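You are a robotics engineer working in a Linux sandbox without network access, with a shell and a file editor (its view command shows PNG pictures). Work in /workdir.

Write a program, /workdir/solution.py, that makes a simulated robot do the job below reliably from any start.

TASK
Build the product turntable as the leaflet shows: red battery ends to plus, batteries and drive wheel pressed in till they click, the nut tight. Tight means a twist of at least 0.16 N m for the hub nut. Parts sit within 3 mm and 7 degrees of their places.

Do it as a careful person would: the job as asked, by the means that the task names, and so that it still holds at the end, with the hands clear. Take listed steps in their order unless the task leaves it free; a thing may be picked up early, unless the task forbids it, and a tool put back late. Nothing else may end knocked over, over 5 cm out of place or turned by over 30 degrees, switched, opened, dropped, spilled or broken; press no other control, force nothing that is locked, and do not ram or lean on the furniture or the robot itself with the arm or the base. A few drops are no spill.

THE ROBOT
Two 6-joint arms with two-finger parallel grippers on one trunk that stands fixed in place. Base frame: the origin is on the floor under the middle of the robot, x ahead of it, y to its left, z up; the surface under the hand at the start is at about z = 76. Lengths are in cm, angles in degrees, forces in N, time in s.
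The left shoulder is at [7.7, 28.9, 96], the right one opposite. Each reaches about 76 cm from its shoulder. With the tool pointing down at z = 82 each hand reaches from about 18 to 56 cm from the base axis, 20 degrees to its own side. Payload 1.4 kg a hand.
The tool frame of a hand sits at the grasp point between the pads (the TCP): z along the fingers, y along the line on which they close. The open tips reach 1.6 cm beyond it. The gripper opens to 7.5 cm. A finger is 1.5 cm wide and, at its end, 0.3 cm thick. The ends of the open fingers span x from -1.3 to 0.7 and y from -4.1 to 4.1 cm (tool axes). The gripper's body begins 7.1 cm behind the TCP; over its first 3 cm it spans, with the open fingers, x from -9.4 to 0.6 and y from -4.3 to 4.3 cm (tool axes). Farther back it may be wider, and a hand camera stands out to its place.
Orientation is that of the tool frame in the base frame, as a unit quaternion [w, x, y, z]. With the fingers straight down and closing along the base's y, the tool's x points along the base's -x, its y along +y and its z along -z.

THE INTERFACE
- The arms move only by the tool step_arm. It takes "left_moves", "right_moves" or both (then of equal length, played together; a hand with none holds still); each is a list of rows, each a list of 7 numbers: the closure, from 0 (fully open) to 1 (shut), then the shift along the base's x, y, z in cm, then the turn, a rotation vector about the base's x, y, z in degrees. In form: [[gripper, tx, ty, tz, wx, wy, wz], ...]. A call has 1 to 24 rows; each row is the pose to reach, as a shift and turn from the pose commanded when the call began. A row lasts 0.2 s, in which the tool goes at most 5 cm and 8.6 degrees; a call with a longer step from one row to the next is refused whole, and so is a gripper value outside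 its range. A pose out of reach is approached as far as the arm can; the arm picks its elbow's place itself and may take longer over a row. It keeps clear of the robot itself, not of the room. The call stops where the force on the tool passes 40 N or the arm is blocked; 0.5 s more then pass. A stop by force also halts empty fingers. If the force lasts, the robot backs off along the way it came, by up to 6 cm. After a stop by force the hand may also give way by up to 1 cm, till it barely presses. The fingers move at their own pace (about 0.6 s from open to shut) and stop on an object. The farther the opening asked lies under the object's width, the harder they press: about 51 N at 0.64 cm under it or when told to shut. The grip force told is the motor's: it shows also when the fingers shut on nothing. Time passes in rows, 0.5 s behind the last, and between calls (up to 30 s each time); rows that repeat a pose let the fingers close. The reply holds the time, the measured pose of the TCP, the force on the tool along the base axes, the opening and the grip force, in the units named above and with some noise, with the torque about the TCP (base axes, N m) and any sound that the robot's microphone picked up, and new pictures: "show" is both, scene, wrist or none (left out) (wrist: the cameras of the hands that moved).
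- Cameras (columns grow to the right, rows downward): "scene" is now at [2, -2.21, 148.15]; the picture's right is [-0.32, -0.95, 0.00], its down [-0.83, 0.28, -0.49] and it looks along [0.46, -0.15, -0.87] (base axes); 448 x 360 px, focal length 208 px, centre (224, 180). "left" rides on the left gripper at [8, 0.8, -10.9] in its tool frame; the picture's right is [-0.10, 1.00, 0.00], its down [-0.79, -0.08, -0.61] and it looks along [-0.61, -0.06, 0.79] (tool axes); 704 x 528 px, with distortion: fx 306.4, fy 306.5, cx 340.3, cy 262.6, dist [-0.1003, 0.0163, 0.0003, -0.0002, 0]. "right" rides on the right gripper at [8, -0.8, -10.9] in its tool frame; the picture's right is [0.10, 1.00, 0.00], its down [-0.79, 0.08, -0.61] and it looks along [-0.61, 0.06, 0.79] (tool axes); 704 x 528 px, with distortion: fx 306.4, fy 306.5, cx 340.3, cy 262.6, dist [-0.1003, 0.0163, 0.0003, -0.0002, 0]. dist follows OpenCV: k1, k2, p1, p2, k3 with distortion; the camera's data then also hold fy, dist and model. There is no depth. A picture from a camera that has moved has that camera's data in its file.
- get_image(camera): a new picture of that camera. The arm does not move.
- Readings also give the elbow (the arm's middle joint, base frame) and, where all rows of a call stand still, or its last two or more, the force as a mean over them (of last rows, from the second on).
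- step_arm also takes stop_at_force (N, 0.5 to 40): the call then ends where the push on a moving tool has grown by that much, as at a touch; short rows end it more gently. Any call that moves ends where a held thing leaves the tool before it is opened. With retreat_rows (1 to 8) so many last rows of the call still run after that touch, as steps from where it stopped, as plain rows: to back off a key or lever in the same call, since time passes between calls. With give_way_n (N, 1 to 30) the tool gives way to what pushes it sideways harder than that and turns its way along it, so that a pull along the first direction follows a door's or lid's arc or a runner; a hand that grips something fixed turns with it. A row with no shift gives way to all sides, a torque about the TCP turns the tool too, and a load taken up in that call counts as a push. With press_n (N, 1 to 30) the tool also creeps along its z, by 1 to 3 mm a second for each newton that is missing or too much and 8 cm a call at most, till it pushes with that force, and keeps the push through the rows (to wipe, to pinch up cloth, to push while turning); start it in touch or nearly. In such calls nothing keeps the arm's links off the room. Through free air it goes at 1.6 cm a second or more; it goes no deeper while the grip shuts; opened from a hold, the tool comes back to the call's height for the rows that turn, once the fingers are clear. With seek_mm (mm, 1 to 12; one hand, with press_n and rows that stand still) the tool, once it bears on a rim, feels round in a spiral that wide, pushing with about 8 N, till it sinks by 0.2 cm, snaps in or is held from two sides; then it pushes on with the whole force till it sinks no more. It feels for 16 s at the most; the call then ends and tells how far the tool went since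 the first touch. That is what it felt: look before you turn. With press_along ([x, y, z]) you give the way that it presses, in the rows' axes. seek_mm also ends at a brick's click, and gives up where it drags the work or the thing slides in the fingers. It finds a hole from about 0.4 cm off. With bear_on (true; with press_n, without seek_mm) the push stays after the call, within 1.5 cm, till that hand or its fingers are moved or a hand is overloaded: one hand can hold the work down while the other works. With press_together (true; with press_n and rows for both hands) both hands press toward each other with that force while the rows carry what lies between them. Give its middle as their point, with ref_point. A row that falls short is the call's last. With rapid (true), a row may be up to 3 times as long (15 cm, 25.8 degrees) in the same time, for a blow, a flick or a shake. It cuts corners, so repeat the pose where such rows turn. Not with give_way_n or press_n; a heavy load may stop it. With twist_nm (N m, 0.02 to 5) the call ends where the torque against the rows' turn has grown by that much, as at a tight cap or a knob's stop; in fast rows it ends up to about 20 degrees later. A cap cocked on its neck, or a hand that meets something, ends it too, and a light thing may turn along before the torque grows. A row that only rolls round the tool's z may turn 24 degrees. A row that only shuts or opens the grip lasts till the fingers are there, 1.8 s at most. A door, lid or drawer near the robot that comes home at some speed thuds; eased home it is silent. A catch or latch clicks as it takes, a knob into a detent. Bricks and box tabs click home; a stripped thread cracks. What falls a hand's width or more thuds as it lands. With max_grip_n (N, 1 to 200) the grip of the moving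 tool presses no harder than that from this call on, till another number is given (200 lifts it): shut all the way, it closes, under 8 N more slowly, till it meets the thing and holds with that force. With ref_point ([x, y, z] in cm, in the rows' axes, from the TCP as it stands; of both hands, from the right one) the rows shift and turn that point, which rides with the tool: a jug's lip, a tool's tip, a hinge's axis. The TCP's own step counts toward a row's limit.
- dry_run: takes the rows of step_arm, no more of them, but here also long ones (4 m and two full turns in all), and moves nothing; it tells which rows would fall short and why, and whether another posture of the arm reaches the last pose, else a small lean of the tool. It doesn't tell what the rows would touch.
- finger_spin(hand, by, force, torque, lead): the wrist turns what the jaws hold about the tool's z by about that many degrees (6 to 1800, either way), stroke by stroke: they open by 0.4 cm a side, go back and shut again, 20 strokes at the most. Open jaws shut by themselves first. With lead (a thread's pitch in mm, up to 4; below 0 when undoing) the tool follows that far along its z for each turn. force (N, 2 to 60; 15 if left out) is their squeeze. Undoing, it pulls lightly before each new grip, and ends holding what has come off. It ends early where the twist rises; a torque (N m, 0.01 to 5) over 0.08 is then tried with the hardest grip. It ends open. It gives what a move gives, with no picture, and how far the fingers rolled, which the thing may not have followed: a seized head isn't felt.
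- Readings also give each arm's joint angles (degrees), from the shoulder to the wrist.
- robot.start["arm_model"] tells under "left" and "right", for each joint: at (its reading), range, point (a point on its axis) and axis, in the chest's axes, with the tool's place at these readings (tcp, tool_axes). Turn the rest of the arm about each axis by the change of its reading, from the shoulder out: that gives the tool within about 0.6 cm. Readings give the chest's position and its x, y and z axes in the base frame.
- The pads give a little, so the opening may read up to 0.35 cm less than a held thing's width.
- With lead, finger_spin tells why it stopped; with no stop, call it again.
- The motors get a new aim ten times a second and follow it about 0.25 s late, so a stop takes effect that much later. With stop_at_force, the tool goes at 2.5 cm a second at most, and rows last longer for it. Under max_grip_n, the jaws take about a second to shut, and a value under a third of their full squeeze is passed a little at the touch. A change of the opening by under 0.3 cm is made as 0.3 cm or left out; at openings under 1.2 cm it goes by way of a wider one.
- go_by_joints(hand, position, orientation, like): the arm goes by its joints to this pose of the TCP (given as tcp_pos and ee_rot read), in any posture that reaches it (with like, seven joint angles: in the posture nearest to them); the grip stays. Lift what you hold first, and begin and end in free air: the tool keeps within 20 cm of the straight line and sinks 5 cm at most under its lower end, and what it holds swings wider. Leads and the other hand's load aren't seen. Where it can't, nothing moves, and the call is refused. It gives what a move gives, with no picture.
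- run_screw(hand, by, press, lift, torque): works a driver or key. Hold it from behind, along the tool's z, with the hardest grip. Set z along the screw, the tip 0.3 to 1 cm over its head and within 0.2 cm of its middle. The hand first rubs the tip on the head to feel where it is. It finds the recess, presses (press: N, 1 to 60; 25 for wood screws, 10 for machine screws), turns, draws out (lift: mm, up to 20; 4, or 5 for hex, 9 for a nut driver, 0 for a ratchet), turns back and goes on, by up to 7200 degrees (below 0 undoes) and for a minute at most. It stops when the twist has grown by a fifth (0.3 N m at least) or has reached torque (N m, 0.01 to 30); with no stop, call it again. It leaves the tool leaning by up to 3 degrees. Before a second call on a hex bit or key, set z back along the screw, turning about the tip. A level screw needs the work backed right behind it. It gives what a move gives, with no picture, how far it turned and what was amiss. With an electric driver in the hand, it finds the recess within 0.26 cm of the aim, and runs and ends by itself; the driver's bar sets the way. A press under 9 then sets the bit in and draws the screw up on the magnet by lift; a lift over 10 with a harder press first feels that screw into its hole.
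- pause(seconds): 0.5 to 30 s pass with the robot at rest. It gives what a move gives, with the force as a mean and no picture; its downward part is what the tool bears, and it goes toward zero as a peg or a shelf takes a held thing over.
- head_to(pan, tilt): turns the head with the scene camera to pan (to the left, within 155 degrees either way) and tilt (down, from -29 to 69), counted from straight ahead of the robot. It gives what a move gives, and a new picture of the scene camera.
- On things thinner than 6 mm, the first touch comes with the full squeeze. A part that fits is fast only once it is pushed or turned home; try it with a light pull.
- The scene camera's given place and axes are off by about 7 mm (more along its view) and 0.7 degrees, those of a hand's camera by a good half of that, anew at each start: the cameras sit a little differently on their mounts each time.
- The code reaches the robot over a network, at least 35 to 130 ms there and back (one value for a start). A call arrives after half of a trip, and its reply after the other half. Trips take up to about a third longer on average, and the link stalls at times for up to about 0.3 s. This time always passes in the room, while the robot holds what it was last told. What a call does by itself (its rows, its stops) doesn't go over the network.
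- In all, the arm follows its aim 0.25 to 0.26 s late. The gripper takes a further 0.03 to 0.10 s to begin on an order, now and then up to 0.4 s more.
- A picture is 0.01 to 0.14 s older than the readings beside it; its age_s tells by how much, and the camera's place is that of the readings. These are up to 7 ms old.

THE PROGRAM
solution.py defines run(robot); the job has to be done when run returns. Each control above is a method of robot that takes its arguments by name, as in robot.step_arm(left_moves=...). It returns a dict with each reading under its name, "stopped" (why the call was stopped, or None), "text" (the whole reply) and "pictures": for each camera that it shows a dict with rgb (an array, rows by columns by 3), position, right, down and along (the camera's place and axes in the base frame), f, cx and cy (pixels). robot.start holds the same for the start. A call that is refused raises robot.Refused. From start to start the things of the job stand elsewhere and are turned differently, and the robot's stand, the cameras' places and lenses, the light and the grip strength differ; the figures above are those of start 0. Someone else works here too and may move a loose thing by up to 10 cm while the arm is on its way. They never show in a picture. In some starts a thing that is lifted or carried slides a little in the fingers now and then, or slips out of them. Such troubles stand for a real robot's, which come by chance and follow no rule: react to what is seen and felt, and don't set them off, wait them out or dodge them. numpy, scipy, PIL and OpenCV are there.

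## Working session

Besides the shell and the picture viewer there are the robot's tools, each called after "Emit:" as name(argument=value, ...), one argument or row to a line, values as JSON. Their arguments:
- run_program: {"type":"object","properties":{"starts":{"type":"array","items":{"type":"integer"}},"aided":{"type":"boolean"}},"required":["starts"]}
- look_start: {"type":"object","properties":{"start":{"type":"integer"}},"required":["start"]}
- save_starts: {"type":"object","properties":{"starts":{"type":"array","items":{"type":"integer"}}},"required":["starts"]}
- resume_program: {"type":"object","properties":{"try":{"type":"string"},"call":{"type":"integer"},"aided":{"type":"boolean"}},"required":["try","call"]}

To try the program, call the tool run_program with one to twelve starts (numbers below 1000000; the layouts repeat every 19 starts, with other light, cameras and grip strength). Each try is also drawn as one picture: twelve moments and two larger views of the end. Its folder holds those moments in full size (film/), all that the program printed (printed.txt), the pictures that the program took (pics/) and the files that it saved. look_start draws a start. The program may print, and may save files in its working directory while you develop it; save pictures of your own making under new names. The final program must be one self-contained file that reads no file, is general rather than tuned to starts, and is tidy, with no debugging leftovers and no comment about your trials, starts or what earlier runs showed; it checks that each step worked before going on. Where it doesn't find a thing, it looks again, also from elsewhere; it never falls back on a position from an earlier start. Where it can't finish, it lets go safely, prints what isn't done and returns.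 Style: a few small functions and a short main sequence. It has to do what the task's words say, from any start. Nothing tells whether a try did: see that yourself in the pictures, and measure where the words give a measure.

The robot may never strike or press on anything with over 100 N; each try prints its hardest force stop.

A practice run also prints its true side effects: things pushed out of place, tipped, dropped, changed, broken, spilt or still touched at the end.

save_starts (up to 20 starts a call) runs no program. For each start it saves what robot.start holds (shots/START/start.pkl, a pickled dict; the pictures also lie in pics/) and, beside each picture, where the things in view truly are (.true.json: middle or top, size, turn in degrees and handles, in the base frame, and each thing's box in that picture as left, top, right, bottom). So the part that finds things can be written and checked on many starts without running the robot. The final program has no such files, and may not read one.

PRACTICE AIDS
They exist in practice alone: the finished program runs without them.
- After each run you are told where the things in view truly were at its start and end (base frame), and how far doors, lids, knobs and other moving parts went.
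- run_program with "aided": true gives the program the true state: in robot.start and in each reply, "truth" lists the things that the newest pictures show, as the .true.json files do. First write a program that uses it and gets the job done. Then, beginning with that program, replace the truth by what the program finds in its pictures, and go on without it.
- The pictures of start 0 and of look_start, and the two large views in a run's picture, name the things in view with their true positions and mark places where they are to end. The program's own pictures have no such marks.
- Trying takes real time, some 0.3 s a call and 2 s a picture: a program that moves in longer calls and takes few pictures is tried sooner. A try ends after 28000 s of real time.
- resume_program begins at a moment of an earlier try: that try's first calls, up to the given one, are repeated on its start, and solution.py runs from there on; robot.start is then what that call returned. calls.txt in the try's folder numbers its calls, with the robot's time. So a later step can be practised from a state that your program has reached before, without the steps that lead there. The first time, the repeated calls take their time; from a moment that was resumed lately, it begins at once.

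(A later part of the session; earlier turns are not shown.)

```bash
cd /workdir && wc -c src/*.py && cat src/h_bench.py src/j_handle.py
```

```text
 2056 src/a_geom.py
 9489 src/b_view.py
 3163 src/c_chain.py
 2662 src/c_gripper.py
 8728 src/d_models.py
 4979 src/d_sorts.py
 9412 src/e_find.py
12169 src/f_arm.py
 3077 src/g_calibrate.py
10048 src/h_bench.py
 4189 src/i_plan.py
13478 src/j_handle.py
 3767 src/k_nut.py
 2699 src/z_main.py
89916 total


# ---------------------------------------------------------------- knowing where things are

# What a camera looks at, as an offset from a centre (mirrored for the right arm), and by how much it turns for it.
CLOSE_LOOKS = [((0, 0), 0), ((-2, 2), 55), ((-2, 2), -55)]
SURVEY = CLOSE_LOOKS + [((-9, 16), 0), ((5, 20), 0), ((15, 6), 0)]
WIDE_SURVEY = [((-12, 2), -30), ((-10, 20), 30), ((-4, 34), 0), ((12, 30), -30), ((6, 14), 30), ((20, 12), 0), ((18, -2), 30)]


class Bench:
    """The arms, the product, and the parts that still lie about."""

    def __init__(self, robot):
        self.robot, self.product, self.board, self.ribs = robot, Product(), None, NOTHING
        self.arms = left, right = Arm(robot, "left"), Arm(robot, "right")
        left.other, right.other = right, left
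        self.loose = [Part(kind) for kind in PARTS]

    def obstacles(self, but=None):
        return np.vstack([self.product.points(), self.ribs] + [part.points() for part in self.loose if part is not but and part.pose is not None])

    def nearest_first(self, point):
        return sorted(self.arms, key=lambda arm: norm(arm.chain.foot - point))

    def look_at(self, arm, target, turn, distance, obstacles, floor):
        """A view of the target, from the arm's side or turned from there. None if the arm has no place to look from."""
        wish = rot(Z * turn) @ unit((target - arm.chain.foot) * [1, 1, 0]) * 0.5 - Z
        cost, T = arm.vantage(target, wish, distance, obstacles, floor)
        if np.isfinite(cost):
            arm.other.park()
            with suppress(Trouble):
                arm.travel(T, OPEN)
            return arm.look()

    def look_around(self, arm, centre, looks):
        views = [self.look_at(arm, centre + [x, y * arm.sign, 1], turn, 27, NOTHING, FREE_AIR + 0.5) for (x, y), turn in looks]
        return [view for view in views if view]

    def leads(self):
        """Where to search for the base: at what the head's camera spots, and then all along the bench."""
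        for pan in (0, 20, -20):
            for arm in self.arms:
                arm.park()
            view = View(self.robot.head_to(pan=pan, tilt=55)["pictures"]["scene"])
            yield from base_spots(view, self.product, np.array([46, 0, LEVEL]), 26)
        yield from (np.array([38, y, LEVEL]) for y in (0, 20, -20))

    def set_up(self):
        for centre in self.leads():
            try:
                return self.survey(centre)
            except Trouble as trouble:
                print(f"Looking again: {trouble}.")
        raise Trouble("the base wasn't found")

    def survey(self, centre):
        """Calibrate both arms on the base, and find the parts and the bare board."""
        self.product.pose, all_views = None, []
        for arm in self.arms:
            arm.errors, arm.seen = np.zeros(9), []
        for arm in self.nearest_first(centre):
            views = self.look_around(arm, centre, SURVEY)
            calibrate(arm, views, self.product, centre)
            all_views += views
        views, centre = [view.arm.place_view(view) for view in all_views], self.product.pose[:3, 3]
        self.find_parts(views, self.loose, centre, 42, LEVEL)
        self.board, self.ribs = find_boards(views, centre)

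    def find_parts(self, views, parts, centre, reach, level):
        """Give each of these parts the free place at which the views agree best that one of its kind lies."""
        seen = {}
        for part in parts:
            part.pose = None
        for part in parts:
            kind = part.kind
            if kind.name not in seen:
                seen[kind.name] = [s for view in views for s in sightings(view, kind, centre, reach, level)]
            free = [s for s in seen[kind.name] if not self.is_known(s) and (level > LEVEL or not self.on_base(s.T))]
            support, T = max((agreed(s, free, kind.shape) for s in free), key=lambda entry: entry[0], default=(0, None))
            part.pose = T if support > 0.9 else None
            log('found', kind.name, round(support, 2), T is not None and T[:3, 3], T is not None and T[:3, 2])

    def on_base(self, T):
        return norm((T - self.product.pose)[:2, 3]) < 7.5

    def is_known(self, sighting):
        """Whether a sighting falls on a part whose place is known already."""
        known = [(part.pose, part.shape.radius - 1) for part in self.loose if part.pose is not None]
        known += [(self.product.pose @ T, 0) for _, T in self.product.fitted]
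        return any(off_ray(sighting, T[:3, 3]) < max(1.4, radius) for T, radius in known)

    def see_base(self, view):
        """Update the base's pose from a view. Returns whether it shows."""
        T, quality = find_base(view, self.product, [self.product.pose], 1.5)
        if quality < 0.5:
            T, quality = search_base(view, self.product, self.product.pose[:3, 3], 16)
        log('base', round(quality, 2), None if T is None else gap(self.product.pose, T))
        if quality >= 0.5:
            self.product.pose = pose(T[:3, 3], swing(self.product.pose[:3, 2], T[:3, 2]) @ self.product.pose[:3, :3]) if self.product.covered() else T
        return quality >= 0.5

    def locate_base(self):
        centre = self.product.pose[:3, 3]
        for look in SURVEY:
            for arm in self.nearest_first(centre):
                if any(self.see_base(view) for view in self.look_around(arm, centre, [look])):
                    return
        raise Trouble("the base wasn't found again")

    def inspect(self, part):
        """Look at a part closely from two sides. Returns whether it is there."""
        kind, target, views, seen = part.kind, part.pose[:3, 3], [], []
        level = min(target[2] - kind.shape.resting_height(part.pose[:3, 2]), LEVEL + (7.5 if self.on_base(part.pose) else 0.8))
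        target = np.r_[target[:2], level + kind.shape.resting_height(part.pose[:3, 2])]
        for turn in RANDOM.uniform(-20, 20) + np.array([-45, 45, 0]):
            view = len(seen) < 2 and self.look_at(self.nearest_first(target)[0], target, turn, 17 + 0.8 * kind.shape.radius, self.obstacles(), target[2] + 2)
            if view:
                found = [s for s in sightings(view, kind, target, 5 + kind.shape.radius, level, 8) if off_ray(s, target) < 2.5]
                log('inspect', kind.name, [(s.T[:3, 3], s.T[:3, 2], round(s.quality, 2)) for s in found])
                seen += sorted(found, key=lambda s: off_ray(s, target) / 5 - s.quality)[:1]
                views.append(view)
        T, quality = fused(seen, views, kind.shape) if seen else (None, 0)
        log('fused', T is not None and T[:3, 3], T is not None and T[:3, 2], round(quality, 2), tr(kind.name, near=target))
        if quality > 0.35:
            part.pose = T
        return quality > 0.35

    def locate(self, part):
        """Find a part's exact pose. If it isn't where it was, search around there, then all over the bench, then in the product."""
        if part.pose is not None and self.inspect(part):
            return
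        base, top = self.product.pose[:3, 3], LEVEL + (4.9 if self.product.covered() else 1)
        last = base if part.pose is None else np.r_[part.pose[:2, 3], LEVEL]
        for centre, arms, looks, reach, level in ((last, 1, CLOSE_LOOKS, 18, LEVEL), (base, 2, WIDE_SURVEY, 48, LEVEL), (base, 2, CLOSE_LOOKS, 9, top)):
            views = [view for arm in self.nearest_first(centre)[:arms] for view in self.look_around(arm, centre, looks)]
            self.find_parts(views, [part], centre, reach, level)
            if part.pose is not None and self.inspect(part):
                return
        part.pose = None
        raise Trouble(f"the {part.kind.name} wasn't found")

    def resting_places(self, part):
        """A few places on the bare board, well apart, that have room for this part."""
        (points, room), places = self.board, []
        room = np.minimum(room, cKDTree(self.obstacles(part)[:, :2]).query(points[:, :2])[0] - 1)
        score = np.where(room > norm(part.shape.profile, axis=1).max() + 0.7, np.minimum(room, 4.5) - 0.04 * norm(points[:, :2] - [35, 0], axis=1), -np.inf)
        while len(places) < 5 and np.isfinite(score.max(initial=-np.inf)):
            places.append(points[score.argmax()])
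            score[norm(points - places[-1], axis=1) < 7] = -np.inf
        return places

    def add(self, part, T):
        self.loose.remove(part)
        self.product.fitted.append((part.shape, T))

    def take_back(self, kind):
        """The one part of this kind, counted as loose again if it was the last to be fitted."""
        if self.product.fitted[-1][0] is kind.shape:
            self.loose.append(Part(kind))
            self.loose[-1].pose = self.product.pose @ self.product.fitted.pop()[1]
        return next(part for part in self.loose if part.kind is kind)

    def shows_seated(self, view, shape, T):
        if not view or not self.see_base(view):
            return False
        seen, quality = refit(view, shape.among(solids_at(inv(T), self.product.solids)), self.product.pose @ T, 0.4, [0.15, 0.15, 0.15, 2, 2, 2])
        miss = gap(self.product.pose @ T, seen)
        log('confirm', round(quality, 2), (inv(self.product.pose) @ seen - T)[:3, 3], miss[3:], [rel_truth(k.name) for k in PARTS if k.shape is shape][0])
        off = off_ray(Sighting(seen, quality, view), apply(self.product.pose, T[:3, 3]))
        return quality > (0.3 if shape.shiny else 0.6) and off < 0.3 and norm(miss[3:5]) < 6

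    def confirm(self, arm, part, T):
        """Add a part to the product if it is seen at the pose T in the base, from where the hand is or from two other sides."""
        self.add(part, T)
        target = apply(self.product.pose, T[:3, 3])
        for turn in (None, -50, 50):
            view = arm.look() if turn is None else self.look_at(arm, target, turn, 20, self.obstacles(), FREE_AIR - 2)
            if self.shows_seated(view, part.shape, T):
                return True
        self.product.fitted.pop()
        self.loose.append(part)
        return False


# ---------------------------------------------------------------- taking, carrying and fitting a part

def backed(T, distance):
    return T @ pose(-Z * distance)


class Doubt:
    """A cloud of weighted guesses at how far a held part truly lies from where it is seen, which is mostly along
    the camera's ray, and at how far the arm drifts aside as it lowers the part."""

    def __init__(self, seat, ray, count=30000):
        errors = RANDOM.normal(0, seat.doubt[0], (count, 3)) + RANDOM.normal(0, seat.doubt[1], (count, 1)) * ray
        self.errors, self.drifts = errors * RANDOM.choice([1, 1, 1, 1, 2], (count, 1)), RANDOM.normal(0, 0.09, (count, 3))
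        self.seat, self.weights, self.down = seat, np.ones(count) / count, None

    def best_aim(self):
        aims = -RANDOM.choice(self.errors + self.drifts, 800, p=self.weights) * [1, 1, 0]
        return aims[np.exp(-norm(aims[:, None] - aims, axis=2) ** 2 / 0.04).sum(1).argmax()]

    def weigh(self, misfits):
        self.weights *= np.exp(-0.5 * misfits ** 2) + 0.02
        self.weights /= self.weights.sum()

    def landed(self, aim, place, axis):
        """Learn from the place, counted from its seat, at which the part is seen held up. Returns the chance that it is in.
        A lying part that is caught by one end tips up there."""
        funnel, way = np.array(self.seat.funnel), self.seat.T[:3, 2]
        self.errors += RANDOM.normal(0, 0.015, self.errors.shape)
        places = place + self.errors + RANDOM.normal(0, 0.045, self.errors.shape)
        misses, heights = places * [1, 1, 0], places[:, 2]
        if way[2] < 0.5:
            lengthwise, slope = misses @ way, axis[2] * np.sign(axis @ way)
            tipped = np.maximum(slope * np.sign(lengthwise), 0) * (abs(lengthwise) > funnel[0, 0])
            misses, heights = (misses + np.outer(lengthwise, way)) / 2, heights + tipped * self.seat.kind.shape.top
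            self.weigh((abs(slope) - tipped) / 0.07)
        self.weigh((heights - np.interp(norm(misses, axis=1), *funnel.T)) / 0.11)
        self.weigh(norm((place - aim - self.drifts)[:, :2], axis=1) / 0.12)
        self.down = heights < funnel[0, 1] + min(0.45, (funnel[1, 1] - funnel[0, 1]) / 2)
        return self.weights @ self.down

    def centred_at(self, place):
        self.errors[:, :2] = RANDOM.normal(-place[:2], 0.1, (len(self.errors), 2))

    def not_in(self):
        self.weigh(2.0 * self.down)


class Hand:
    """An arm at work on one part. hold is the part's pose in the tool's axes while it is held."""

    def __init__(self, bench, part, carry):
        self.bench, self.part, self.shape, self.name = bench, part, part.shape, part.kind.name
        self.carry, self.arm, self.grip, self.hold, self.view = carry, carry.arm, carry.grip, None, None
        self.standoff = TIP + 0.6 - apply(inv(self.grip.T), self.shape.points)[:, 2].min()
        part.pose = carry.start

    def see_part(self):
        """Find the part anew before the open fingers. Returns the tool's pose for taking it."""
        T, quality = refit(self.arm.look(), self.shape, self.part.pose, 1.2, [0.3] * 3 + [0.3 if self.shape.shiny else 2] * 3)
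        log('see_part', round(quality, 2), (T - self.part.pose)[:3, 3], round(angle(T[:3, 2], self.part.pose[:3, 2]), 1))
        if quality < 0.26:
            raise Trouble(f"the {self.name} isn't where it was")
        self.part.pose = T
        return T @ self.grip.T

    def take(self):
        arm, grip = self.arm, self.grip
        arm.other.park()
        arm.travel(backed(self.part.pose @ grip.T, self.standoff + 2), grip.width + ROOM)
        arm.settle(backed(self.see_part(), self.standoff), 0.2)
        goal = self.see_part()
        arm.settle(backed(goal, self.standoff - 0.2), 0.12)
        arm.straight(goal)
        with suppress(Trouble):
            arm.settle(goal, 0.15)
        log('at part', gap(goal, arm.pose), arm.force)
        if norm(gap(goal, arm.pose)[:3]) > 0.6:
            raise Trouble(f"the fingers don't get round the {self.name}")
        middle = (inv(arm.pose) @ self.part.pose)[:3, 3]
        arm.set_opening(0, max_grip_n=self.part.kind.squeeze)
        log('width', arm.width, grip.width)
        self.check_width()
        self.hold = pose(middle * [1, 0, 1], grip.T[:3, :3].T)
        arm.load = apply(self.hold, self.shape.points)
        arm.straight(moved(arm.pose, Z * 4))
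        self.see_hold(arm.look(), least_shift=0)

    def check_width(self):
        if not -0.55 < self.arm.width - self.grip.width < 0.25:
            raise Trouble(f"the {self.name} isn't held as it should be")

    def fit_hold(self, view, expected):
        """The pose of the held part in a picture, and the quality of that fit. Steel mirrors what is around it,
        so a tilt of it has to show plainly. A part that is nearly hidden is taken to be where it is expected."""
        product, closing, shiny = self.bench.product, self.hold[1, :3], self.shape.shiny
        solids = solids_at(self.arm.pose, finger_solids(self.arm.width)) + solids_at(product.pose, product.solids)
        model, ray, fits = self.shape.among(solids_at(inv(expected), solids)).edges, unit((expected - view.T)[:3, 3]), []
        if len(model(apply(inv(expected), view.T[:3, 3]))) < 18:
            return expected, 1.0
        for tilt, farther in ((0, 0), (0, -0.6), (0, 0.6), (-8, 0), (8, 0), (-18, 0), (18, 0)):
            start = moved(expected @ turned(closing * tilt), ray * farther)
            slack = np.r_[0.1 - 0.05 * abs(closing), (0.5 + 1.5 * abs(closing)) * (0.03 if shiny and not tilt else 1)]
            for guess in [start] + ranked(view, model, [start], 1):
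                T, quality = fit_pose([view], model, guess, slack, (4, 3, 2, 2))
                fits.append((T, quality - 0.08 * (guess is not start) - (0.25 if shiny else 0.1) * (tilt != 0) - 0.2 * (farther != 0)))
        return best_of(fits)

    def see_hold(self, view, least_shift=0.15):
        """Find how the part sits in the fingers, and mask it in the view. Its distance from the camera, which a picture
        tells poorly, is kept unless it has shifted."""
        self.check_width()
        tool, gripper, view.hidden = self.arm.pose, view.hidden, np.zeros_like(view.hidden)
        T, quality = self.fit_hold(view, tool @ self.hold)
        log('hold', round(quality, 2), gap(self.hold, inv(tool) @ T), (inv(tool) @ T)[:3, 3])
        if quality < 0.3:
            raise Trouble(f"the {self.name} has shifted in the fingers")
        shift, ray = (T - tool @ self.hold)[:3, 3], unit((T - view.T)[:3, 3])
        if norm(np.cross(shift, ray)) < least_shift:
            T = moved(T, -ray * (shift @ ray))
        self.hold, self.part.pose, self.view, view.hidden = inv(tool) @ T, T, view, gripper
        view.hide(self.part.points())

    def look_down(self, at_base=True):
        view = self.arm.look()
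        self.see_hold(view)
        if at_base and not self.bench.see_base(view):
            raise Trouble("the base isn't where it was")

    def tool_for(self, T):
        """The tool's pose that brings the part to the pose T in the base."""
        return self.bench.product.pose @ T @ inv(self.hold)

    def offset(self, T):
        return (inv(self.bench.product.pose) @ self.part.pose - T)[:3, 3]

    def lookout(self, over):
        """A pose in the free air near this one from which the camera sees the base. The platter hides it from right above."""
        arm, product, view = self.arm, self.bench.product, copy(self.view)

        def shown(T):
            view.T = T @ arm.mount
            return in_picture(view, product.pose, product.bare_edges)[2].mean() + min(arm.chain.room(arm.joints(T)), 4) / 20

        aside = [over @ pose([x, y, 0]) for x in (-4, -1, 2, 5) for y in (14, -14)] if self.shape is PLATTER else [over]
        return max((moved(T, Z * arm.lift_needed(T)) for T in aside), key=shown)

    def check_hold(self, T):
        arm = self.arm
        cost = arm.costs(self.tool_for(T)[None], self.bench.obstacles(self.part) - Z * 0.6, LEVEL, arm.width, arm.width, least_room=0)[0]
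        if not np.isfinite(cost) or norm(gap(inv(self.grip.T), self.hold)[3:]) > 14:
            raise Trouble(f"the {self.name} is held askew")

    def bring(self, T, hover):
        """Carry the part over the pose T in the base."""
        self.arm.travel(self.lookout(self.tool_for(moved(T, Z * hover))))
        self.look_down()
        self.check_hold(T)
        self.arm.travel(self.tool_for(moved(T, Z * (hover + 0.4))))

    def hover(self, T):
        """Hold the part at the pose T in the base, as the hand's camera sees both."""
        self.arm.glide([self.tool_for(T)])
        for _ in range(4):
            self.look_down(at_base=self.shape is not PLATTER)
            miss = gap(self.arm.pose, self.tool_for(T))
            log('miss', self.offset(T), miss[3:], rel_truth(self.name))
            if norm(miss[:3]) > 2:
                self.arm.travel(self.tool_for(T))
            self.arm.settle(self.tool_for(T), 0.11)
            if norm(miss[:3]) < 0.5 and norm(miss[3:]) < 2.5:
                return
        raise Trouble(f"the {self.name} doesn't come to rest over its place")

    def feel_stud(self, T):
        """Lean the part's hole against the stud from four sides of the pose T. Returns how far from T the middle seems to be.
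        The arm bends under the harder push, so that it reads only a share of that."""
        middle = np.zeros(3)
        for way in (X, -X, Y, -Y):
            self.arm.glide([self.tool_for(moved(T, way * 0.7))])
            self.part.pose = self.arm.pose @ self.hold
            middle += abs(way) * self.offset(T) / 2 / 0.72
        log('stud', middle)
        return middle

    def feel_in(self, T, seat):
        """Lower the part to the pose T in the base. Where it is held up, lift it and try the likeliest spot; where that is unclear,
        feel the height of the seat's rim for comparison. Returns whether it went in."""
        arm, product, hidden, rim = self.arm, self.bench.product, self.shape is PLATTER, seat.funnel[1][1]
        tool = (T @ inv(self.hold))[:3, :3]
        doubt = Doubt(seat, tool @ unit((self.hold - arm.mount)[:3, 3]))
        height, unclear = seat.funnel[-1][1] + 0.6, False
        for attempt in range(20 if hidden else 10):
            aim = moved(T, unit(tool[:, 1] * [1, 1, 0]) * 0.45 if unclear else doubt.best_aim())
            self.hover(moved(aim, Z * height))
            arm.heard = ""
            arm.sink(self.tool_for(aim), height, lowest=-1.6)
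            self.look_down(at_base=not hidden)
            place = self.offset(T)
            chance = doubt.landed((aim - T)[:3, 3], place, self.part.pose[:3, 2] @ product.pose[:3, :3])
            log('peck', attempt, self.name, 'aim', (aim - T)[:2, 3], 'at', place, 'chance %.2f' % chance, 'err', doubt.weights @ doubt.errors, 'ray', tool @ unit((self.hold - arm.mount)[:3, 3]), rel_truth(self.name))
            if "snap" in arm.heard or (chance > 0.78 and not seat.press):
                return True
            if chance > 0.45 and seat.press:
                if arm.press_till_click(self.part.pose[:3, 3], seat.press):
                    return True
                doubt.not_in()
            height, unclear = max(place[2] + rim * (chance > 0.3), rim - 0.2) + 0.55, chance > 0.3 and not (unclear or seat.press)
            arm.glide([moved(arm.pose, Z * (height - place[2]))])
            self.check_hold(T)
            if hidden and attempt % 6 == 1 and height < seat.funnel[-1][1] - 0.6:
                guess = doubt.best_aim()
                doubt.centred_at(guess + self.feel_stud(moved(T, guess + Z * height)))
        return False

    def fit(self, seat):
        """Take the part to its seat and check it there: by its click, or else by eye."""
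        T = inv(self.bench.product.pose) @ self.carry.end
        self.take()
        for _ in range(2):
            self.bring(T, seat.funnel[-1][1] + 0.6)
            if self.feel_in(T, seat):
                self.let_go()
                if seat.press:
                    return self.bench.add(self.part, T)
                if self.bench.confirm(self.arm, self.part, T):
                    return None
                raise Trouble(f"the {self.name} doesn't sit right")
        raise Trouble(f"the {self.name} doesn't go into its place")

    def set_down(self, T):
        """Lower the part onto the board, where it is to have about the pose T."""
        goal = T @ self.grip.T
        goal = moved(goal, (T - goal @ self.hold)[:3, 3])
        self.arm.travel(moved(goal, Z * 1.5))
        self.check_width()
        self.arm.sink(goal, 1.5, lowest=-2.2)
        self.part.pose = self.arm.pose @ self.hold

    def relay(self):
        self.take()
        self.set_down(self.carry.end)
        self.let_go()

    def let_go(self):
        arm, self.hold = self.arm, None
        arm.relax()
        arm.set_opening(max(arm.width + LEAST_ROOM * arm.closure, self.grip.width + LEAST_ROOM))
        arm.load = NOTHING
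        arm.straight(backed(arm.pose, self.standoff + 1))

    def give_up(self):
        """Get the hand free. What it still holds goes back to where it was taken from."""
        if self.hold is not None:
            self.part.pose = self.arm.pose @ self.hold
            with suppress(Trouble):
                if self.arm.width > 0.5:
                    self.set_down(self.carry.start)
        with suppress(Trouble):
            self.let_go()
```

```bash
cd /workdir && cat lg.sh; grep -n "motor" runs/046_start136/log.txt | head -60 | cut -c1-260; cat runs/046_start136/printed.txt | head -30
```

```text
#!/bin/sh
# lg.sh run from to [pattern]
awk -v a=$2 -v b=$3 '{n=substr($1,2)+0; if(n>=a&&n<=b) print}' runs/$1/log.txt | grep -E "${4:-.}" | sed -e 's/array(//g; s/np.float64//g; s/  */ /g; s/\[ /[/g; s/ \]/]/g' | cut -c1-${W:-190}
11:[28] found motor 2.56 [30.05 -0.65 77.38] [-1.    0.03 -0.01]
84:[106] inspect motor [(array([30.17, -0.27, 77.29]), array([-1.  , -0.01,  0.03]), 0.68), (array([30.14, -0.3 , 77.33]), array([-1.  ,  0.02,  0.04]), 0.67)]
85:[108] inspect motor [(array([30.13, -0.04, 77.19]), array([-1.  ,  0.08, -0.  ]), 0.61), (array([30.05, -0.37, 77.63]), array([-1.  ,  0.07,  0.03]), 0.58), (array([30.06, -0.3 , 77.52]), array([-1.  ,  0.08,  0.04]), 0.57)]
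88:[108] plan motor to 29 left grip 17 take 0.0 end 0.0 total 18.7 direct inf [36.92 -1.75 78.05] [0. 1. 0.]
103:[135] inspect motor [(array([37.35, -1.57, 77.99]), array([-0.03,  1.  , -0.01]), 0.73), (array([37.65, -1.51, 77.51]), array([-0.01,  1.  , -0.03]), 0.69), (array([37.2 , -1.57, 78.24]), array([-0.07,  1.  ,  0.05]), 0.72)]
104:[137] inspect motor [(array([37.  , -0.88, 77.51]), array([-0.06,  1.  ,  0.03]), 0.53), (array([37.05, -1.31, 78.09]), array([-0.02,  1.  ,  0.01]), 0.6)]
107:[137] plan motor to 20 left grip 14 take 2.2 end 1.4 total 12.6 direct 17.7 [36.92 -1.75 78.21] [0.24 0.24 0.94]
111:[143] PRINT Trying again: the motor isn't where it was.
113:[151] inspect motor [(array([37.17, -1.6 , 78.26]), array([-0.02,  1.  ,  0.01]), 0.74), (array([37.43, -1.54, 77.8 ]), array([-0.03,  1.  , -0.02]), 0.73), (array([37.08, -1.57, 78.38]), array([-0.08,  1.  ,  0.05]), 0.69)]
114:[153] inspect motor [(array([37.05, -1.23, 77.91]), array([-0.03,  1.  , -0.02]), 0.56), (array([37.07, -1.55, 78.37]), array([-0.01,  1.  , -0.02]), 0.57)]
117:[153] plan motor to 20 left grip 14 take 3.4 end 1.4 total 13.8 direct 17.6 [36.92 -1.75 78.21] [0.24 0.24 0.94]
121:[159] PRINT Trying again: the motor isn't where it was.
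123:[167] inspect motor [(array([37.16, -1.59, 78.17]), array([-0.02,  1.  ,  0.04]), 0.64), (array([37.34, -1.66, 77.83]), array([-0.02,  1.  ,  0.04]), 0.6), (array([37.25, -1.6 , 78.  ]), array([-0.03,  1.  ,  0.06]), 0.61)]
124:[169] inspect motor [(array([37.18, -1.04, 77.62]), array([-0.06,  1.  ,  0.03]), 0.59), (array([37.04, -1.57, 78.36]), array([-0.  ,  1.  , -0.02]), 0.55)]
127:[169] plan motor to 20 left grip 14 take 4.1 end 1.4 total 13.8 direct inf [36.92 -1.75 78.21] [0.24 0.24 0.94]
129:[172] PRINT Trying again: the motor isn't where it was.
131:[180] inspect motor [(array([37.19, -1.57, 78.58]), array([-0.03,  1.  , -0.  ]), 0.51), (array([37.28, -1.62, 77.96]), array([-0.01,  1.  ,  0.01]), 0.66), (array([37.16, -1.6 , 78.18]), array([-0.02,  1.  ,  0.01]), 0.7)]
132:[182] inspect motor [(array([37.21, -1.19, 77.81]), array([-0.03,  1.  ,  0.01]), 0.61), (array([37.13, -1.51, 78.27]), array([-0.01,  1.  , -0.01]), 0.58)]
135:[182] plan motor to 20 left grip 14 take 3.3 end 1.4 total 14.1 direct 20.7 [36.92 -1.75 78.21] [0.24 0.24 0.94]
139:[187] PRINT Trying again: the motor isn't where it was.
141:[195] inspect motor [(array([37.05, -1.6 , 78.4 ]), array([-0.  ,  1.  , -0.04]), 0.72), (array([37.38, -1.57, 77.88]), array([-0.03,  1.  , -0.02]), 0.61), (array([37.13, -1.58, 78.27]), array([-0.01,  1.  , -0.03]), 0.73)]
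142:[197] inspect motor [(array([37.06, -1.2 , 77.88]), array([-0.03,  1.  ,  0.01]), 0.61), (array([37.07, -1.69, 78.52]), array([-0.01,  1.  , -0.04]), 0.55)]
145:[197] plan motor to 20 left grip 14 take 3.9 end 1.4 total 13.8 direct inf [36.92 -1.75 78.21] [0.24 0.24 0.94]
147:[200] PRINT Trying again: the motor isn't where it was.
149:[208] inspect motor [(array([37.06, -1.57, 78.43]), array([-0.02,  1.  ,  0.01]), 0.65), (array([37.28, -1.64, 77.97]), array([0., 1., 0.]), 0.66), (array([37.18, -1.61, 78.17]), array([-0.01,  1.  ,  0.01]), 0.65)]
150:[210] inspect motor [(array([37.12, -1.24, 77.9 ]), array([-0.03,  1.  , -0.01]), 0.58), (array([37.09, -1.35, 78.06]), array([-0.02,  1.  , -0.02]), 0.57), (array([37.01, -1.63, 78.45]), array([-0.01,  1.  , -0.03]), 0.52)]
153:[210] plan motor to 20 left grip 14 take 4.8 end 1.4 total 16.1 direct inf [36.92 -1.75 78.21] [0.24 0.24 0.94]
155:[213] PRINT Trying again: the motor isn't where it was.
157:[221] inspect motor [(array([37.08, -1.61, 78.4 ]), array([-0.,  1.,  0.]), 0.64), (array([37.3 , -1.68, 78.05]), array([-0.01,  1.  , -0.03]), 0.67), (array([37.19, -1.64, 78.22]), array([-0.,  1., -0.]), 0.7)]
158:[223] inspect motor [(array([37.08, -1.32, 78.08]), array([-0.02,  1.  , -0.  ]), 0.63), (array([37.04, -1.71, 78.59]), array([-0.02,  1.  , -0.05]), 0.57)]
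161:[223] plan motor to 20 left grip 14 take 5.7 end 1.4 total 16.1 direct inf [36.92 -1.75 78.21] [0.24 0.24 0.94]
165:[229] PRINT Trying again: the motor isn't where it was.
167:[237] inspect motor [(array([37.16, -1.58, 78.27]), array([-0.01,  1.  , -0.  ]), 0.7), (array([37.4 , -1.58, 77.87]), array([-0.01,  1.  ,  0.02]), 0.64), (array([37.23, -1.62, 78.16]), array([-0.01,  1.  , -0.03]), 0.66)]
168:[239] inspect motor [(array([37.18, -1.12, 77.68]), array([-0.03,  1.  ,  0.02]), 0.64), (array([37.12, -1.58, 78.3 ]), array([-0.01,  1.  , -0.01]), 0.57)]
171:[239] plan motor to 20 left grip 14 take 3.6 end 1.4 total 13.1 direct inf [36.92 -1.75 78.21] [0.24 0.24 0.94]
173:[242] PRINT Trying again: the motor isn't where it was.
175:[250] inspect motor [(array([37.1 , -1.57, 78.26]), array([-0.,  1.,  0.]), 0.69), (array([37.27, -1.6 , 77.95]), array([ 0.,  1., -0.]), 0.67), (array([37.2 , -1.58, 78.08]), array([-0.  ,  1.  ,  0.01]), 0.68)]
176:[252] inspect motor [(array([37.04, -1.14, 77.87]), array([-0.03,  1.  ,  0.01]), 0.62), (array([37.01, -1.47, 78.32]), array([-0.03,  1.  , -0.02]), 0.58)]
179:[252] plan motor to 20 left grip 14 take 3.3 end 1.4 total 13.4 direct inf [36.92 -1.75 78.21] [0.24 0.24 0.94]
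181:[255] PRINT Trying again: the motor isn't where it was.
183:[263] inspect motor [(array([37.05, -1.57, 78.47]), array([-0.02,  1.  ,  0.01]), 0.68), (array([37.26, -1.68, 78.09]), array([ 0.  ,  1.  , -0.03]), 0.67), (array([37.15, -1.61, 78.28]), array([-0.01,  1.  ,  0.  ]), 0.69)]
184:[265] inspect motor [(array([37.12, -1.31, 78.05]), array([-0.02,  1.  , -0.01]), 0.57), (array([37.11, -1.36, 78.12]), array([-0.02,  1.  , -0.01]), 0.57), (array([37.04, -1.57, 78.43]), array([-0.01,  1.  , -0.02]), 0.55)]
187:[265] plan motor to 20 left grip 14 take 3.2 end 1.4 total 14.6 direct inf [36.92 -1.75 78.21] [0.24 0.24 0.94]
189:[268] PRINT Trying again: the motor isn't where it was.
191:[276] inspect motor [(array([37.01, -1.69, 78.52]), array([-0.03,  1.  ,  0.  ]), 0.56), (array([37.33, -1.64, 78.03]), array([-0.01,  1.  , -0.02]), 0.75), (array([37.08, -1.66, 78.47]), array([-0.05,  1.  ,  0.04]), 0.68)]
192:[278] inspect motor [(array([37.  , -1.37, 78.13]), array([-0.08,  1.  , -0.05]), 0.56), (array([37.02, -1.27, 78.07]), array([-0.02,  1.  ,  0.01]), 0.72), (array([37.07, -1.51, 78.4 ]), array([-0.02,  1.  , -0.01]), 0.63)]
195:[278] plan motor to 20 left grip 14 take 2.4 end 1.4 total 12.6 direct 18.6 [36.92 -1.75 78.21] [0.24 0.24 0.94]
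199:[284] PRINT Trying again: the motor isn't where it was.
201:[292] inspect motor [(array([37.15, -1.59, 78.3 ]), array([-0.01,  1.  ,  0.01]), 0.75), (array([37.42, -1.53, 77.84]), array([-0.02,  1.  , -0.02]), 0.74), (array([37.07, -1.56, 78.41]), array([-0.07,  1.  ,  0.04]), 0.67)]
202:[294] inspect motor [(array([37.06, -1.16, 77.86]), array([-0.03,  1.  ,  0.01]), 0.62), (array([37.07, -1.73, 78.58]), array([-0.01,  1.  , -0.06]), 0.55)]
205:[294] plan motor to 20 left grip 14 take 3.6 end 1.4 total 14.3 direct 19.7 [36.92 -1.75 78.21] [0.24 0.24 0.94]
209:[299] PRINT Trying again: the motor isn't where it was.
211:[307] inspect motor [(array([37.18, -1.55, 78.18]), array([-0.02,  1.  ,  0.04]), 0.62), (array([37.33, -1.62, 77.91]), array([-0.02,  1.  ,  0.04]), 0.6), (array([37.24, -1.57, 78.07]), array([-0.03,  1.  ,  0.05]), 0.61)]
212:[309] inspect motor [(array([37.18, -1.06, 77.72]), array([-0.04,  1.  ,  0.01]), 0.62), (array([37.05, -1.51, 78.34]), array([-0.01,  1.  , -0.02]), 0.56)]
215:[309] plan motor to 20 left grip 14 take 3.2 end 1.4 total 13.7 direct inf [36.92 -1.75 78.21] [0.24 0.24 0.94]
217:[312] PRINT Trying again: the motor isn't where it was.
219:[318] PRINT Stopped: the motor could not be fitted. Not done: motor, drive wheel, roller, roller, roller, platter, hub nut, plinth.
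Trying again: the motor isn't where it was.
Trying again: the motor isn't where it was.
Trying again: the motor isn't where it was.
Trying again: the motor isn't where it was.
Trying again: the motor isn't where it was.
Trying again: the motor isn't where it was.
Trying again: the motor isn't where it was.
Trying again: the motor isn't where it was.
Trying again: the motor isn't where it was.
Trying again: the motor isn't where it was.
Trying again: the motor isn't where it was.
Trying again: the motor isn't where it was.
Trying again: the motor isn't where it was.
Stopped: the motor could not be fitted. Not done: motor, drive wheel, roller, roller, roller, platter, hub nut, plinth.
```

```bash
cd /workdir && cat src/i_plan.py src/k_nut.py src/z_main.py src/d_sorts.py
```

```text
# ---------------------------------------------------------------- choosing arm and grip

ROOM, LEAST_ROOM = 1.2, 0.6  # how much wider than a part the fingers open to take it and to let it go
RELAY = 6  # the cost of setting a part down on the way
Holds = namedtuple("Holds", "costs poses")
Carry = namedtuple("Carry", "arm grip start end to_seat")


def alike(kind, T):
    """The poses in which a part looks as it does at T."""
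    up = T[2, :3]
    T = T @ turned(Z * np.degrees(np.arctan2(up[1], up[0])))
    return np.array([T @ turned(X * flip) @ turned(Z * turn) for flip in (0, 180)[:1 + kind.reversible] for turn in range(0, 360, 10)])


def holds(arms, kind, T, obstacles, room, lift=3, shuffle=0, sight=0.15):
    """For each arm and grip: the lowest cost of holding a part at T that way, and the part's pose for it.
    shuffle lets other holds get a turn; sight is how much it counts that the camera looks down steeply."""
    poses, floor = alike(kind, T), T[2, 3] - kind.shape.resting_height(T[:3, 2])
    costs = np.array([arm.costs(poses @ grip.T, obstacles, floor, grip.width, grip.width + room, lift) + grip.cost / 2
                      + sight * (np.maximum(angle((poses @ grip.T @ arm.mount - poses)[:, :3, 3], Z) - 42, 0) / 10) ** 2
                      for arm in arms for grip in kind.grips])
    costs += min(shuffle, 2.5) * (RANDOM.random((len(costs), 1)) + np.cos(np.linspace(0, 4 * np.pi, len(poses)) + RANDOM.uniform(0, 7)) / 2)
    return Holds(costs.min(1), poses[costs.argmin(1)])


def easiest_part(bench, kind, shuffle):
    """The part of this kind that is easiest to take; first of all one that has been left in the base."""
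    def cost(part):
        if part.pose is None:
            return np.inf
        return min(99, holds(bench.arms, kind, part.pose, bench.obstacles(part), ROOM, 3, shuffle).costs.min()) - 100 * bench.on_base(part.pose)

    return min((part for part in bench.loose if part.kind is kind), key=cost)


def relays(bench, part, fitting):
    """For each way of resting a part on the board: its holds as it is set down, and the cost from there to its seat."""
    kind, obstacles, setting, taking = part.kind, bench.obstacles(part), [], []
    for place in bench.resting_places(part):
        for axis in kind.rests:
            settled = Z if axis[2] > 0.7 else unit(axis * [1, 1, 0])
            let_go, lying = (along(place + Z * kind.shape.resting_height(a), a) for a in (axis, settled))
            setting.append(holds(bench.arms, kind, let_go, obstacles, LEAST_ROOM))
            taking.append(holds(bench.arms, kind, lying, obstacles, ROOM).costs + RELAY + angle(axis, settled) / 15)
    direct = [(costs + fitting.costs).min() for costs in taking]
    return [(here, min(rest, *((costs + there.costs).min() + more for there, more in zip(setting, direct))))
            for here, costs, rest in zip(setting, taking, direct)]


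def plan(bench, part, seat, shuffle):
    """The first carry on the easiest way of a part to its seat, which may lead over resting places."""
    kind, obstacles = part.kind, bench.obstacles(part)
    taking = holds(bench.arms, kind, part.pose, obstacles, ROOM, 3, shuffle)
    fitting = holds(bench.arms, kind, bench.product.pose @ seat.T, obstacles, LEAST_ROOM, seat.funnel[-1][1] + 1.1, shuffle, 1)
    fitting.costs[[seat.side is not None and grip.side is not seat.side for grip in kind.grips] * 2] = np.inf
    ends = [(fitting, 0)]
    if (taking.costs + fitting.costs).min() > RELAY + 2:
        ends += relays(bench, part, fitting)
    costs = np.array([taking.costs + end.costs + rest for end, rest in ends])
    if not np.isfinite(costs.min()):
        raise Trouble(f"no arm can take the {kind.name} to its place")
    to, way = np.unravel_index(costs.argmin(), costs.shape)
    arm, grip = divmod(way, len(kind.grips))
    log('plan', kind.name, 'to', to, bench.arms[arm].side, 'grip', grip, 'take %.1f end %.1f total %.1f direct %.1f' % (taking.costs[way], ends[to][0].costs[way], costs.min(), costs[0].min()), ends[to][0].poses[way][:3, 3], ends[to][0].poses[way][:3, 2])
    return Carry(bench.arms[arm], kind.grips[grip], taking.poses[way], ends[to][0].poses[way], to == 0)


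# ---------------------------------------------------------------- tightening the nut

NUT_LOOSE, NUT_HOME, NUT_PITCH = 8.0, 7.28, 0.125
TURNING_GRIPS = grips(UPRIGHT, 2.95, 0.25, (0, 8, 16, 24, 32))
TURNING_OPENING, TIGHT = 5.5, 0.18


def longest_stroke(bench):
    """The arm and the tool's poses in the nut's axes, 10 degrees apart and clockwise, for the best stroke round the hub."""
    strokes, hub, obstacles = [], bench.product.pose @ pose(Z * NUT_LOOSE), bench.obstacles()
    obstacles = obstacles[norm(obstacles - hub[:3, 3], axis=1) > 1.8]
    for arm in bench.arms:
        for grip in TURNING_GRIPS:
            circle = np.array([turned(Z * -turn) @ grip.T for turn in range(0, 360, 10)])
            costs = arm.costs(hub @ circle, obstacles, LEVEL, grip.width, TURNING_OPENING, 2)
            for first in range(36):
                run = np.roll(costs, -first)[:19]
                run = run[:np.cumprod(run < 4).sum()]
                if len(run) > 3:
                    strokes.append((len(run) / (1 + run.mean()), arm, np.roll(circle, -first, 0)[:len(run)]))
    if not strokes:
        raise Trouble("no arm can turn the hub nut")
    return max(strokes, key=lambda stroke: stroke[0])[1:]


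def twist(arm, hub):
    """The torque that the hand feels about the hub's axis."""
    return (arm.moment + np.cross((arm.pose - hub)[:3, 3] / 100, arm.force)) @ hub[:3, 2]


class Wrench:
    """Turns the nut stroke by stroke, and keeps count of the turns and of the twists felt while the nut ran free."""

    def __init__(self, bench):
        self.bench, self.turns, self.free = bench, 0, {}

    def nut(self):
        return pose(Z * max(NUT_HOME, NUT_LOOSE - self.turns * NUT_PITCH))

    def stroke(self, arm, hub, poses):
        """Turn the gripped nut through one stroke. Returns True as soon as it has twisted back twice running."""
        stride, firm = 3 if self.turns < 4.5 else 1, 0
        for first in range(1, len(poses), stride):
            steps, free = poses[first:first + stride], self.free.setdefault((arm.side, (first - 1) // 3), [])
            arm.glide(moved(hub, -Z * (0.45 if self.turns < 1.5 else 0.1)) @ steps, pace=2)
            self.turns += len(steps) / 36
            log('tw', round(self.turns, 2), round(twist(arm, hub), 2), len(free) and round(np.median(free), 2), arm.force)
            if free and twist(arm, hub) > np.median(free) + TIGHT:
                firm += 1
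            else:
                firm = 0
                free.append(twist(arm, hub))
            if firm == 2:
                return True
        return False

    def turn_till_tight(self):
        bench, product, tight = self.bench, self.bench.product, False
        arm, poses = longest_stroke(bench)
        log('stroke', arm.side, len(poses), round(angle(poses[0][:3, 2], -Z)))
        arm.other.park()
        arm.travel(product.pose @ pose(Z * (NUT_LOOSE + 3.5)) @ poses[0], TURNING_OPENING)
        while not tight:
            if self.turns > 9:
                raise Trouble("the hub nut doesn't get tight")
            if not bench.see_base(arm.look()):
                raise Trouble("the base isn't where it was")
            hub = product.pose @ self.nut()
            arm.straight(hub @ poses[0])
            arm.settle(hub @ poses[0], 0.15)
            arm.set_opening(0, max_grip_n=38)
            if not 2.4 < arm.width < 3.2:
                raise Trouble("the hub nut isn't between the fingers")
            tight = self.stroke(arm, hub, poses)
            log('turns %.2f' % self.turns, arm.width, tr('hub nut', 'turntable base'))
            arm.relax()
            arm.set_opening(TURNING_OPENING)
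            arm.glide([backed(arm.pose, 3)] if tight else moved(hub, Z) @ poses[::-1], pace=3)
        return arm


# ---------------------------------------------------------------- the job

def fit_next(bench, seat):
    """Get a part into a seat. After a mishap, free the hand, look where things are and try another way."""
    mishaps = 0
    for _ in range(14):
        part, hand = easiest_part(bench, seat.kind, mishaps), None
        try:
            bench.locate(part)
            hand = Hand(bench, part, plan(bench, part, seat, mishaps))
            if hand.carry.to_seat:
                return hand.fit(seat)
            hand.relay()
        except Trouble as trouble:
            print(f"Trying again: {trouble}.")
            mishaps += 1
            if hand:
                hand.give_up()
            bench.locate_base()
            if hand and norm((part.pose - bench.product.pose @ seat.T)[:2, 3]) < 2:
                part.pose = bench.product.pose @ seat.T
                if not seat.press and bench.confirm(hand.arm, part, seat.T):
                    return None
    raise Trouble(f"the {seat.kind.name} could not be fitted")


def free_hand(arm):
    """Open fingers that are shut, and take the hand away."""
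    with suppress(Trouble):
        if arm.closure == 1:
            arm.relax()
            arm.set_opening(arm.width + ROOM)
        arm.park()


def tighten(bench, seat):
    """Tighten the nut that has been put on, and see that it has run down. If it has come off instead, put it on again."""
    wrench = Wrench(bench)
    for _ in range(4):
        try:
            arm = wrench.turn_till_tight()
            if bench.confirm(arm, bench.take_back(NUTS), pose(Z * NUT_HOME)):
                return
            raise Trouble("the hub nut is stiff but not seen down on the hub")
        except Trouble as trouble:
            print(f"Trying again: {trouble}.")
            for arm in bench.arms:
                free_hand(arm)
            bench.locate_base()
            nut, arm = bench.take_back(NUTS), bench.nearest_first(bench.product.pose[:3, 3])[0]
            if not bench.confirm(arm, nut, wrench.nut()):
                wrench.turns = 0
                if not bench.confirm(arm, nut, seat.T):
                    fit_next(bench, seat)
    raise Trouble("the hub nut could not be tightened")


def run(robot):
    bench, to_do = Bench(robot), list(SEATS)
    try:
        bench.set_up()
        while to_do:
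            fit_next(bench, to_do[0])
            if to_do[0].kind is NUTS:
                tighten(bench, to_do[0])
            to_do.pop(0)
        print("The turntable is built.")
    except Trouble as trouble:
        print(f"Stopped: {trouble}. Not done: {', '.join(seat.kind.name for seat in to_do)}.")
    for arm in bench.arms:
        free_hand(arm)


# ---------------------------------------------------------------- how each kind of part is found, held and fitted

# The patch of colour by which a part is first noticed: where it lies along the part's axis and over the table, and how far off it may lead.
Mark = namedtuple("Mark", "colour radius offset height slide least candidates")
Grip = namedtuple("Grip", "T width side cost")
# postures: the ways that its axis may point as it lies about. rests: those in which it may be let go; from a leaning one it tips over.
Kind = namedtuple("Kind", "name shape mark postures grips rests reversible squeeze", defaults=[200])
# funnel: pairs of how far a part misses its seat and how high over it it is held up then. press: the most N that a click takes.
# side: the only side by which it can be held in there. doubt: how far off it may be seen, across and along the camera's ray.
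Seat = namedtuple("Seat", "kind T funnel press side doubt", defaults=[0, None, (0.08, 0.22)])
UPRIGHT, HEAD_FIRST, FOOT_FIRST, BY_ENDS = np.eye(4), turned(Y * 90), turned(Y * -90), turned(X * 90)


def grips(side, width, depth, leans, shifts=(0,), cost=0):
    """Tool poses in a part's axes that come from one side, with the fingertips' lowest corner depth beyond the part's middle."""
    found = []
    for lean in sorted({sign * lean for lean in leans for sign in (1, -1)}):
        R, sign = rot(Y * lean) @ DOWN, -1 if lean > 0 else 1
        corner = X * sign * -max(0.3, TIP_HALF - abs(lean) / 60) - Z * depth
        for shift in shifts:
            found.append(Grip(side @ pose(corner + X * shift - R @ [sign * TIP_HALF, 0, TIP], R), width, side, cost + abs(shift)))
    return found


def flat(step, circle=360):
    return [heading(turn) for turn in range(0, circle, step)]


def leaning(degrees, step):
    return [rot(Z * turn) @ rot(Y * degrees) @ Z for turn in range(0, 360, step)]


BATTERIES = Kind("battery", BATTERY, Mark(RED, 0.7, 1.7, 0.7, 0.5, 0.08, 6), flat(15),
                 [g for side in (HEAD_FIRST, FOOT_FIRST) for g in grips(side, 1.4, 0.42, (0, 10, 20, 30, 38, 45, 51), (0, 0.4, -0.4))]
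                 + [g for skew in (0, 13, -13, 26, -26) for g in grips(BY_ENDS @ turned(Z * skew), 5.1, 0.42, (0, 38, 45, 51), cost=2 + abs(skew) / 8)],
                 flat(30), False)
MOTORS = Kind("motor", MOTOR, Mark(GOLD, 0.6, 0.55, 1.2, 1.4, 0.08, 8), [Z] + leaning(28, 60) + flat(24),
              grips(UPRIGHT, 2.5, -0.15, (0, 12, 24, 35)) + grips(UPRIGHT, 2.5, 0.4, (0, 12, 24, 35))
              + [g for side in (HEAD_FIRST, FOOT_FIRST) for g in grips(side, 2.5, 0.6, (0, 12, 24, 35))],
              [Z] + leaning(20, 45) + flat(45), False)
WHEELS = Kind("drive wheel", WHEEL, Mark(RED, 1.4, 0, 0.55, 0.8, 0.06, 5), [Z], grips(UPRIGHT, 2.7, 0.3, (0, 8, 16, 24, 32)), [Z], True)
ROLLERS = Kind("roller", ROLLER, Mark(YELLOW, 1.0, 0, 1.0, 0.5, 0.08, 7), [Z] + flat(20, 180),
               grips(BY_ENDS, 1.8, 0.15, (0, 18, 34)) + grips(UPRIGHT, 2.0, 0.45, (0, 12, 24, 35, 44, 51), cost=1)
               + grips(HEAD_FIRST, 2.0, 0.55, (0, 12, 24, 35), cost=1), flat(30, 180) + leaning(70, 30), True)
PLATTERS = Kind("platter", PLATTER, Mark(WHITE, 8.5, 0, 1.45, 4, 0.08, 2), [Z], grips(UPRIGHT, 4.4, -0.25, (0, 8, 16, 24, 32)), [Z], False)
NUTS = Kind("hub nut", NUT, Mark(DARK, 0.42, 0.75, 1.4, 0.8, 0.14, 14), [Z, -Z] + leaning(34, 45) + flat(30),
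            grips(UPRIGHT, 2.95, 0.55, (0, 8, 16, 24, 32, 40, 48)) + grips(turned(X * 180), 2.95, 0.55, (0, 20, 38, 50)), [Z] + leaning(20, 45) + flat(45), False)
PLINTHS = Kind("plinth", PLINTH, Mark(TEAL, 2.7, 0, 2.15, 2.5, 0.08, 3), [Z, -Z] + flat(30),
               grips(UPRIGHT, 5.4, 0.5, (0, 10, 20, 30, 38, 45, 51, 57, 63))
               + [g for side in (HEAD_FIRST, FOOT_FIRST) for g in grips(side, 5.4, 0.7, (0, 20, 38, 50), cost=1)],
               [Z] + leaning(20, 45) + flat(45), False, 35)
# The parts in the order in which they are told apart: the plainest to see first.
PARTS = [PLATTERS, PLINTHS, WHEELS, BATTERIES, BATTERIES, ROLLERS, ROLLERS, ROLLERS, MOTORS, NUTS]
# The leaflet's steps.
SEATS = [*(Seat(BATTERIES, bay @ pose(Z * 1.95, rot(Y * 90)), [(0.13, 0.45), (0.16, 1.15)], press=20) for bay in BAYS),
         Seat(MOTORS, pose(MOTOR_RING + Z * 1.8), [(0.13, 0), (0.15, 0.87)]),
         Seat(WHEELS, pose(MOTOR_RING + Z * 3.7), [(0.16, 0.1), (0.2, 0.8), (0.35, 0.95)], press=28),
         *(Seat(ROLLERS, pocket @ pose(Z * 3.4, rot(Y * 90)), [(0.22, 0.05), (0.25, 0.55)], side=BY_ENDS) for pocket in POCKETS),
         Seat(PLATTERS, pose(Z * 4.9), [(0.07, 0), (0.09, 2.15), (0.3, 2.15), (0.38, 3.55)], doubt=(0.18, 0.22)),
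         Seat(NUTS, pose(Z * 8.0), [(0.14, 0), (0.17, 0.67)], doubt=(0.08, 0.45)),
         Seat(PLINTHS, pose(Z * 7.02), [(0.16, 0), (0.2, 1.48), (0.8, 1.48), (0.9, 3.2)])]


class Part:
    def __init__(self, kind):
        self.kind, self.shape, self.pose = kind, kind.shape, None

    def points(self):
        return apply(self.pose, self.shape.points)
```

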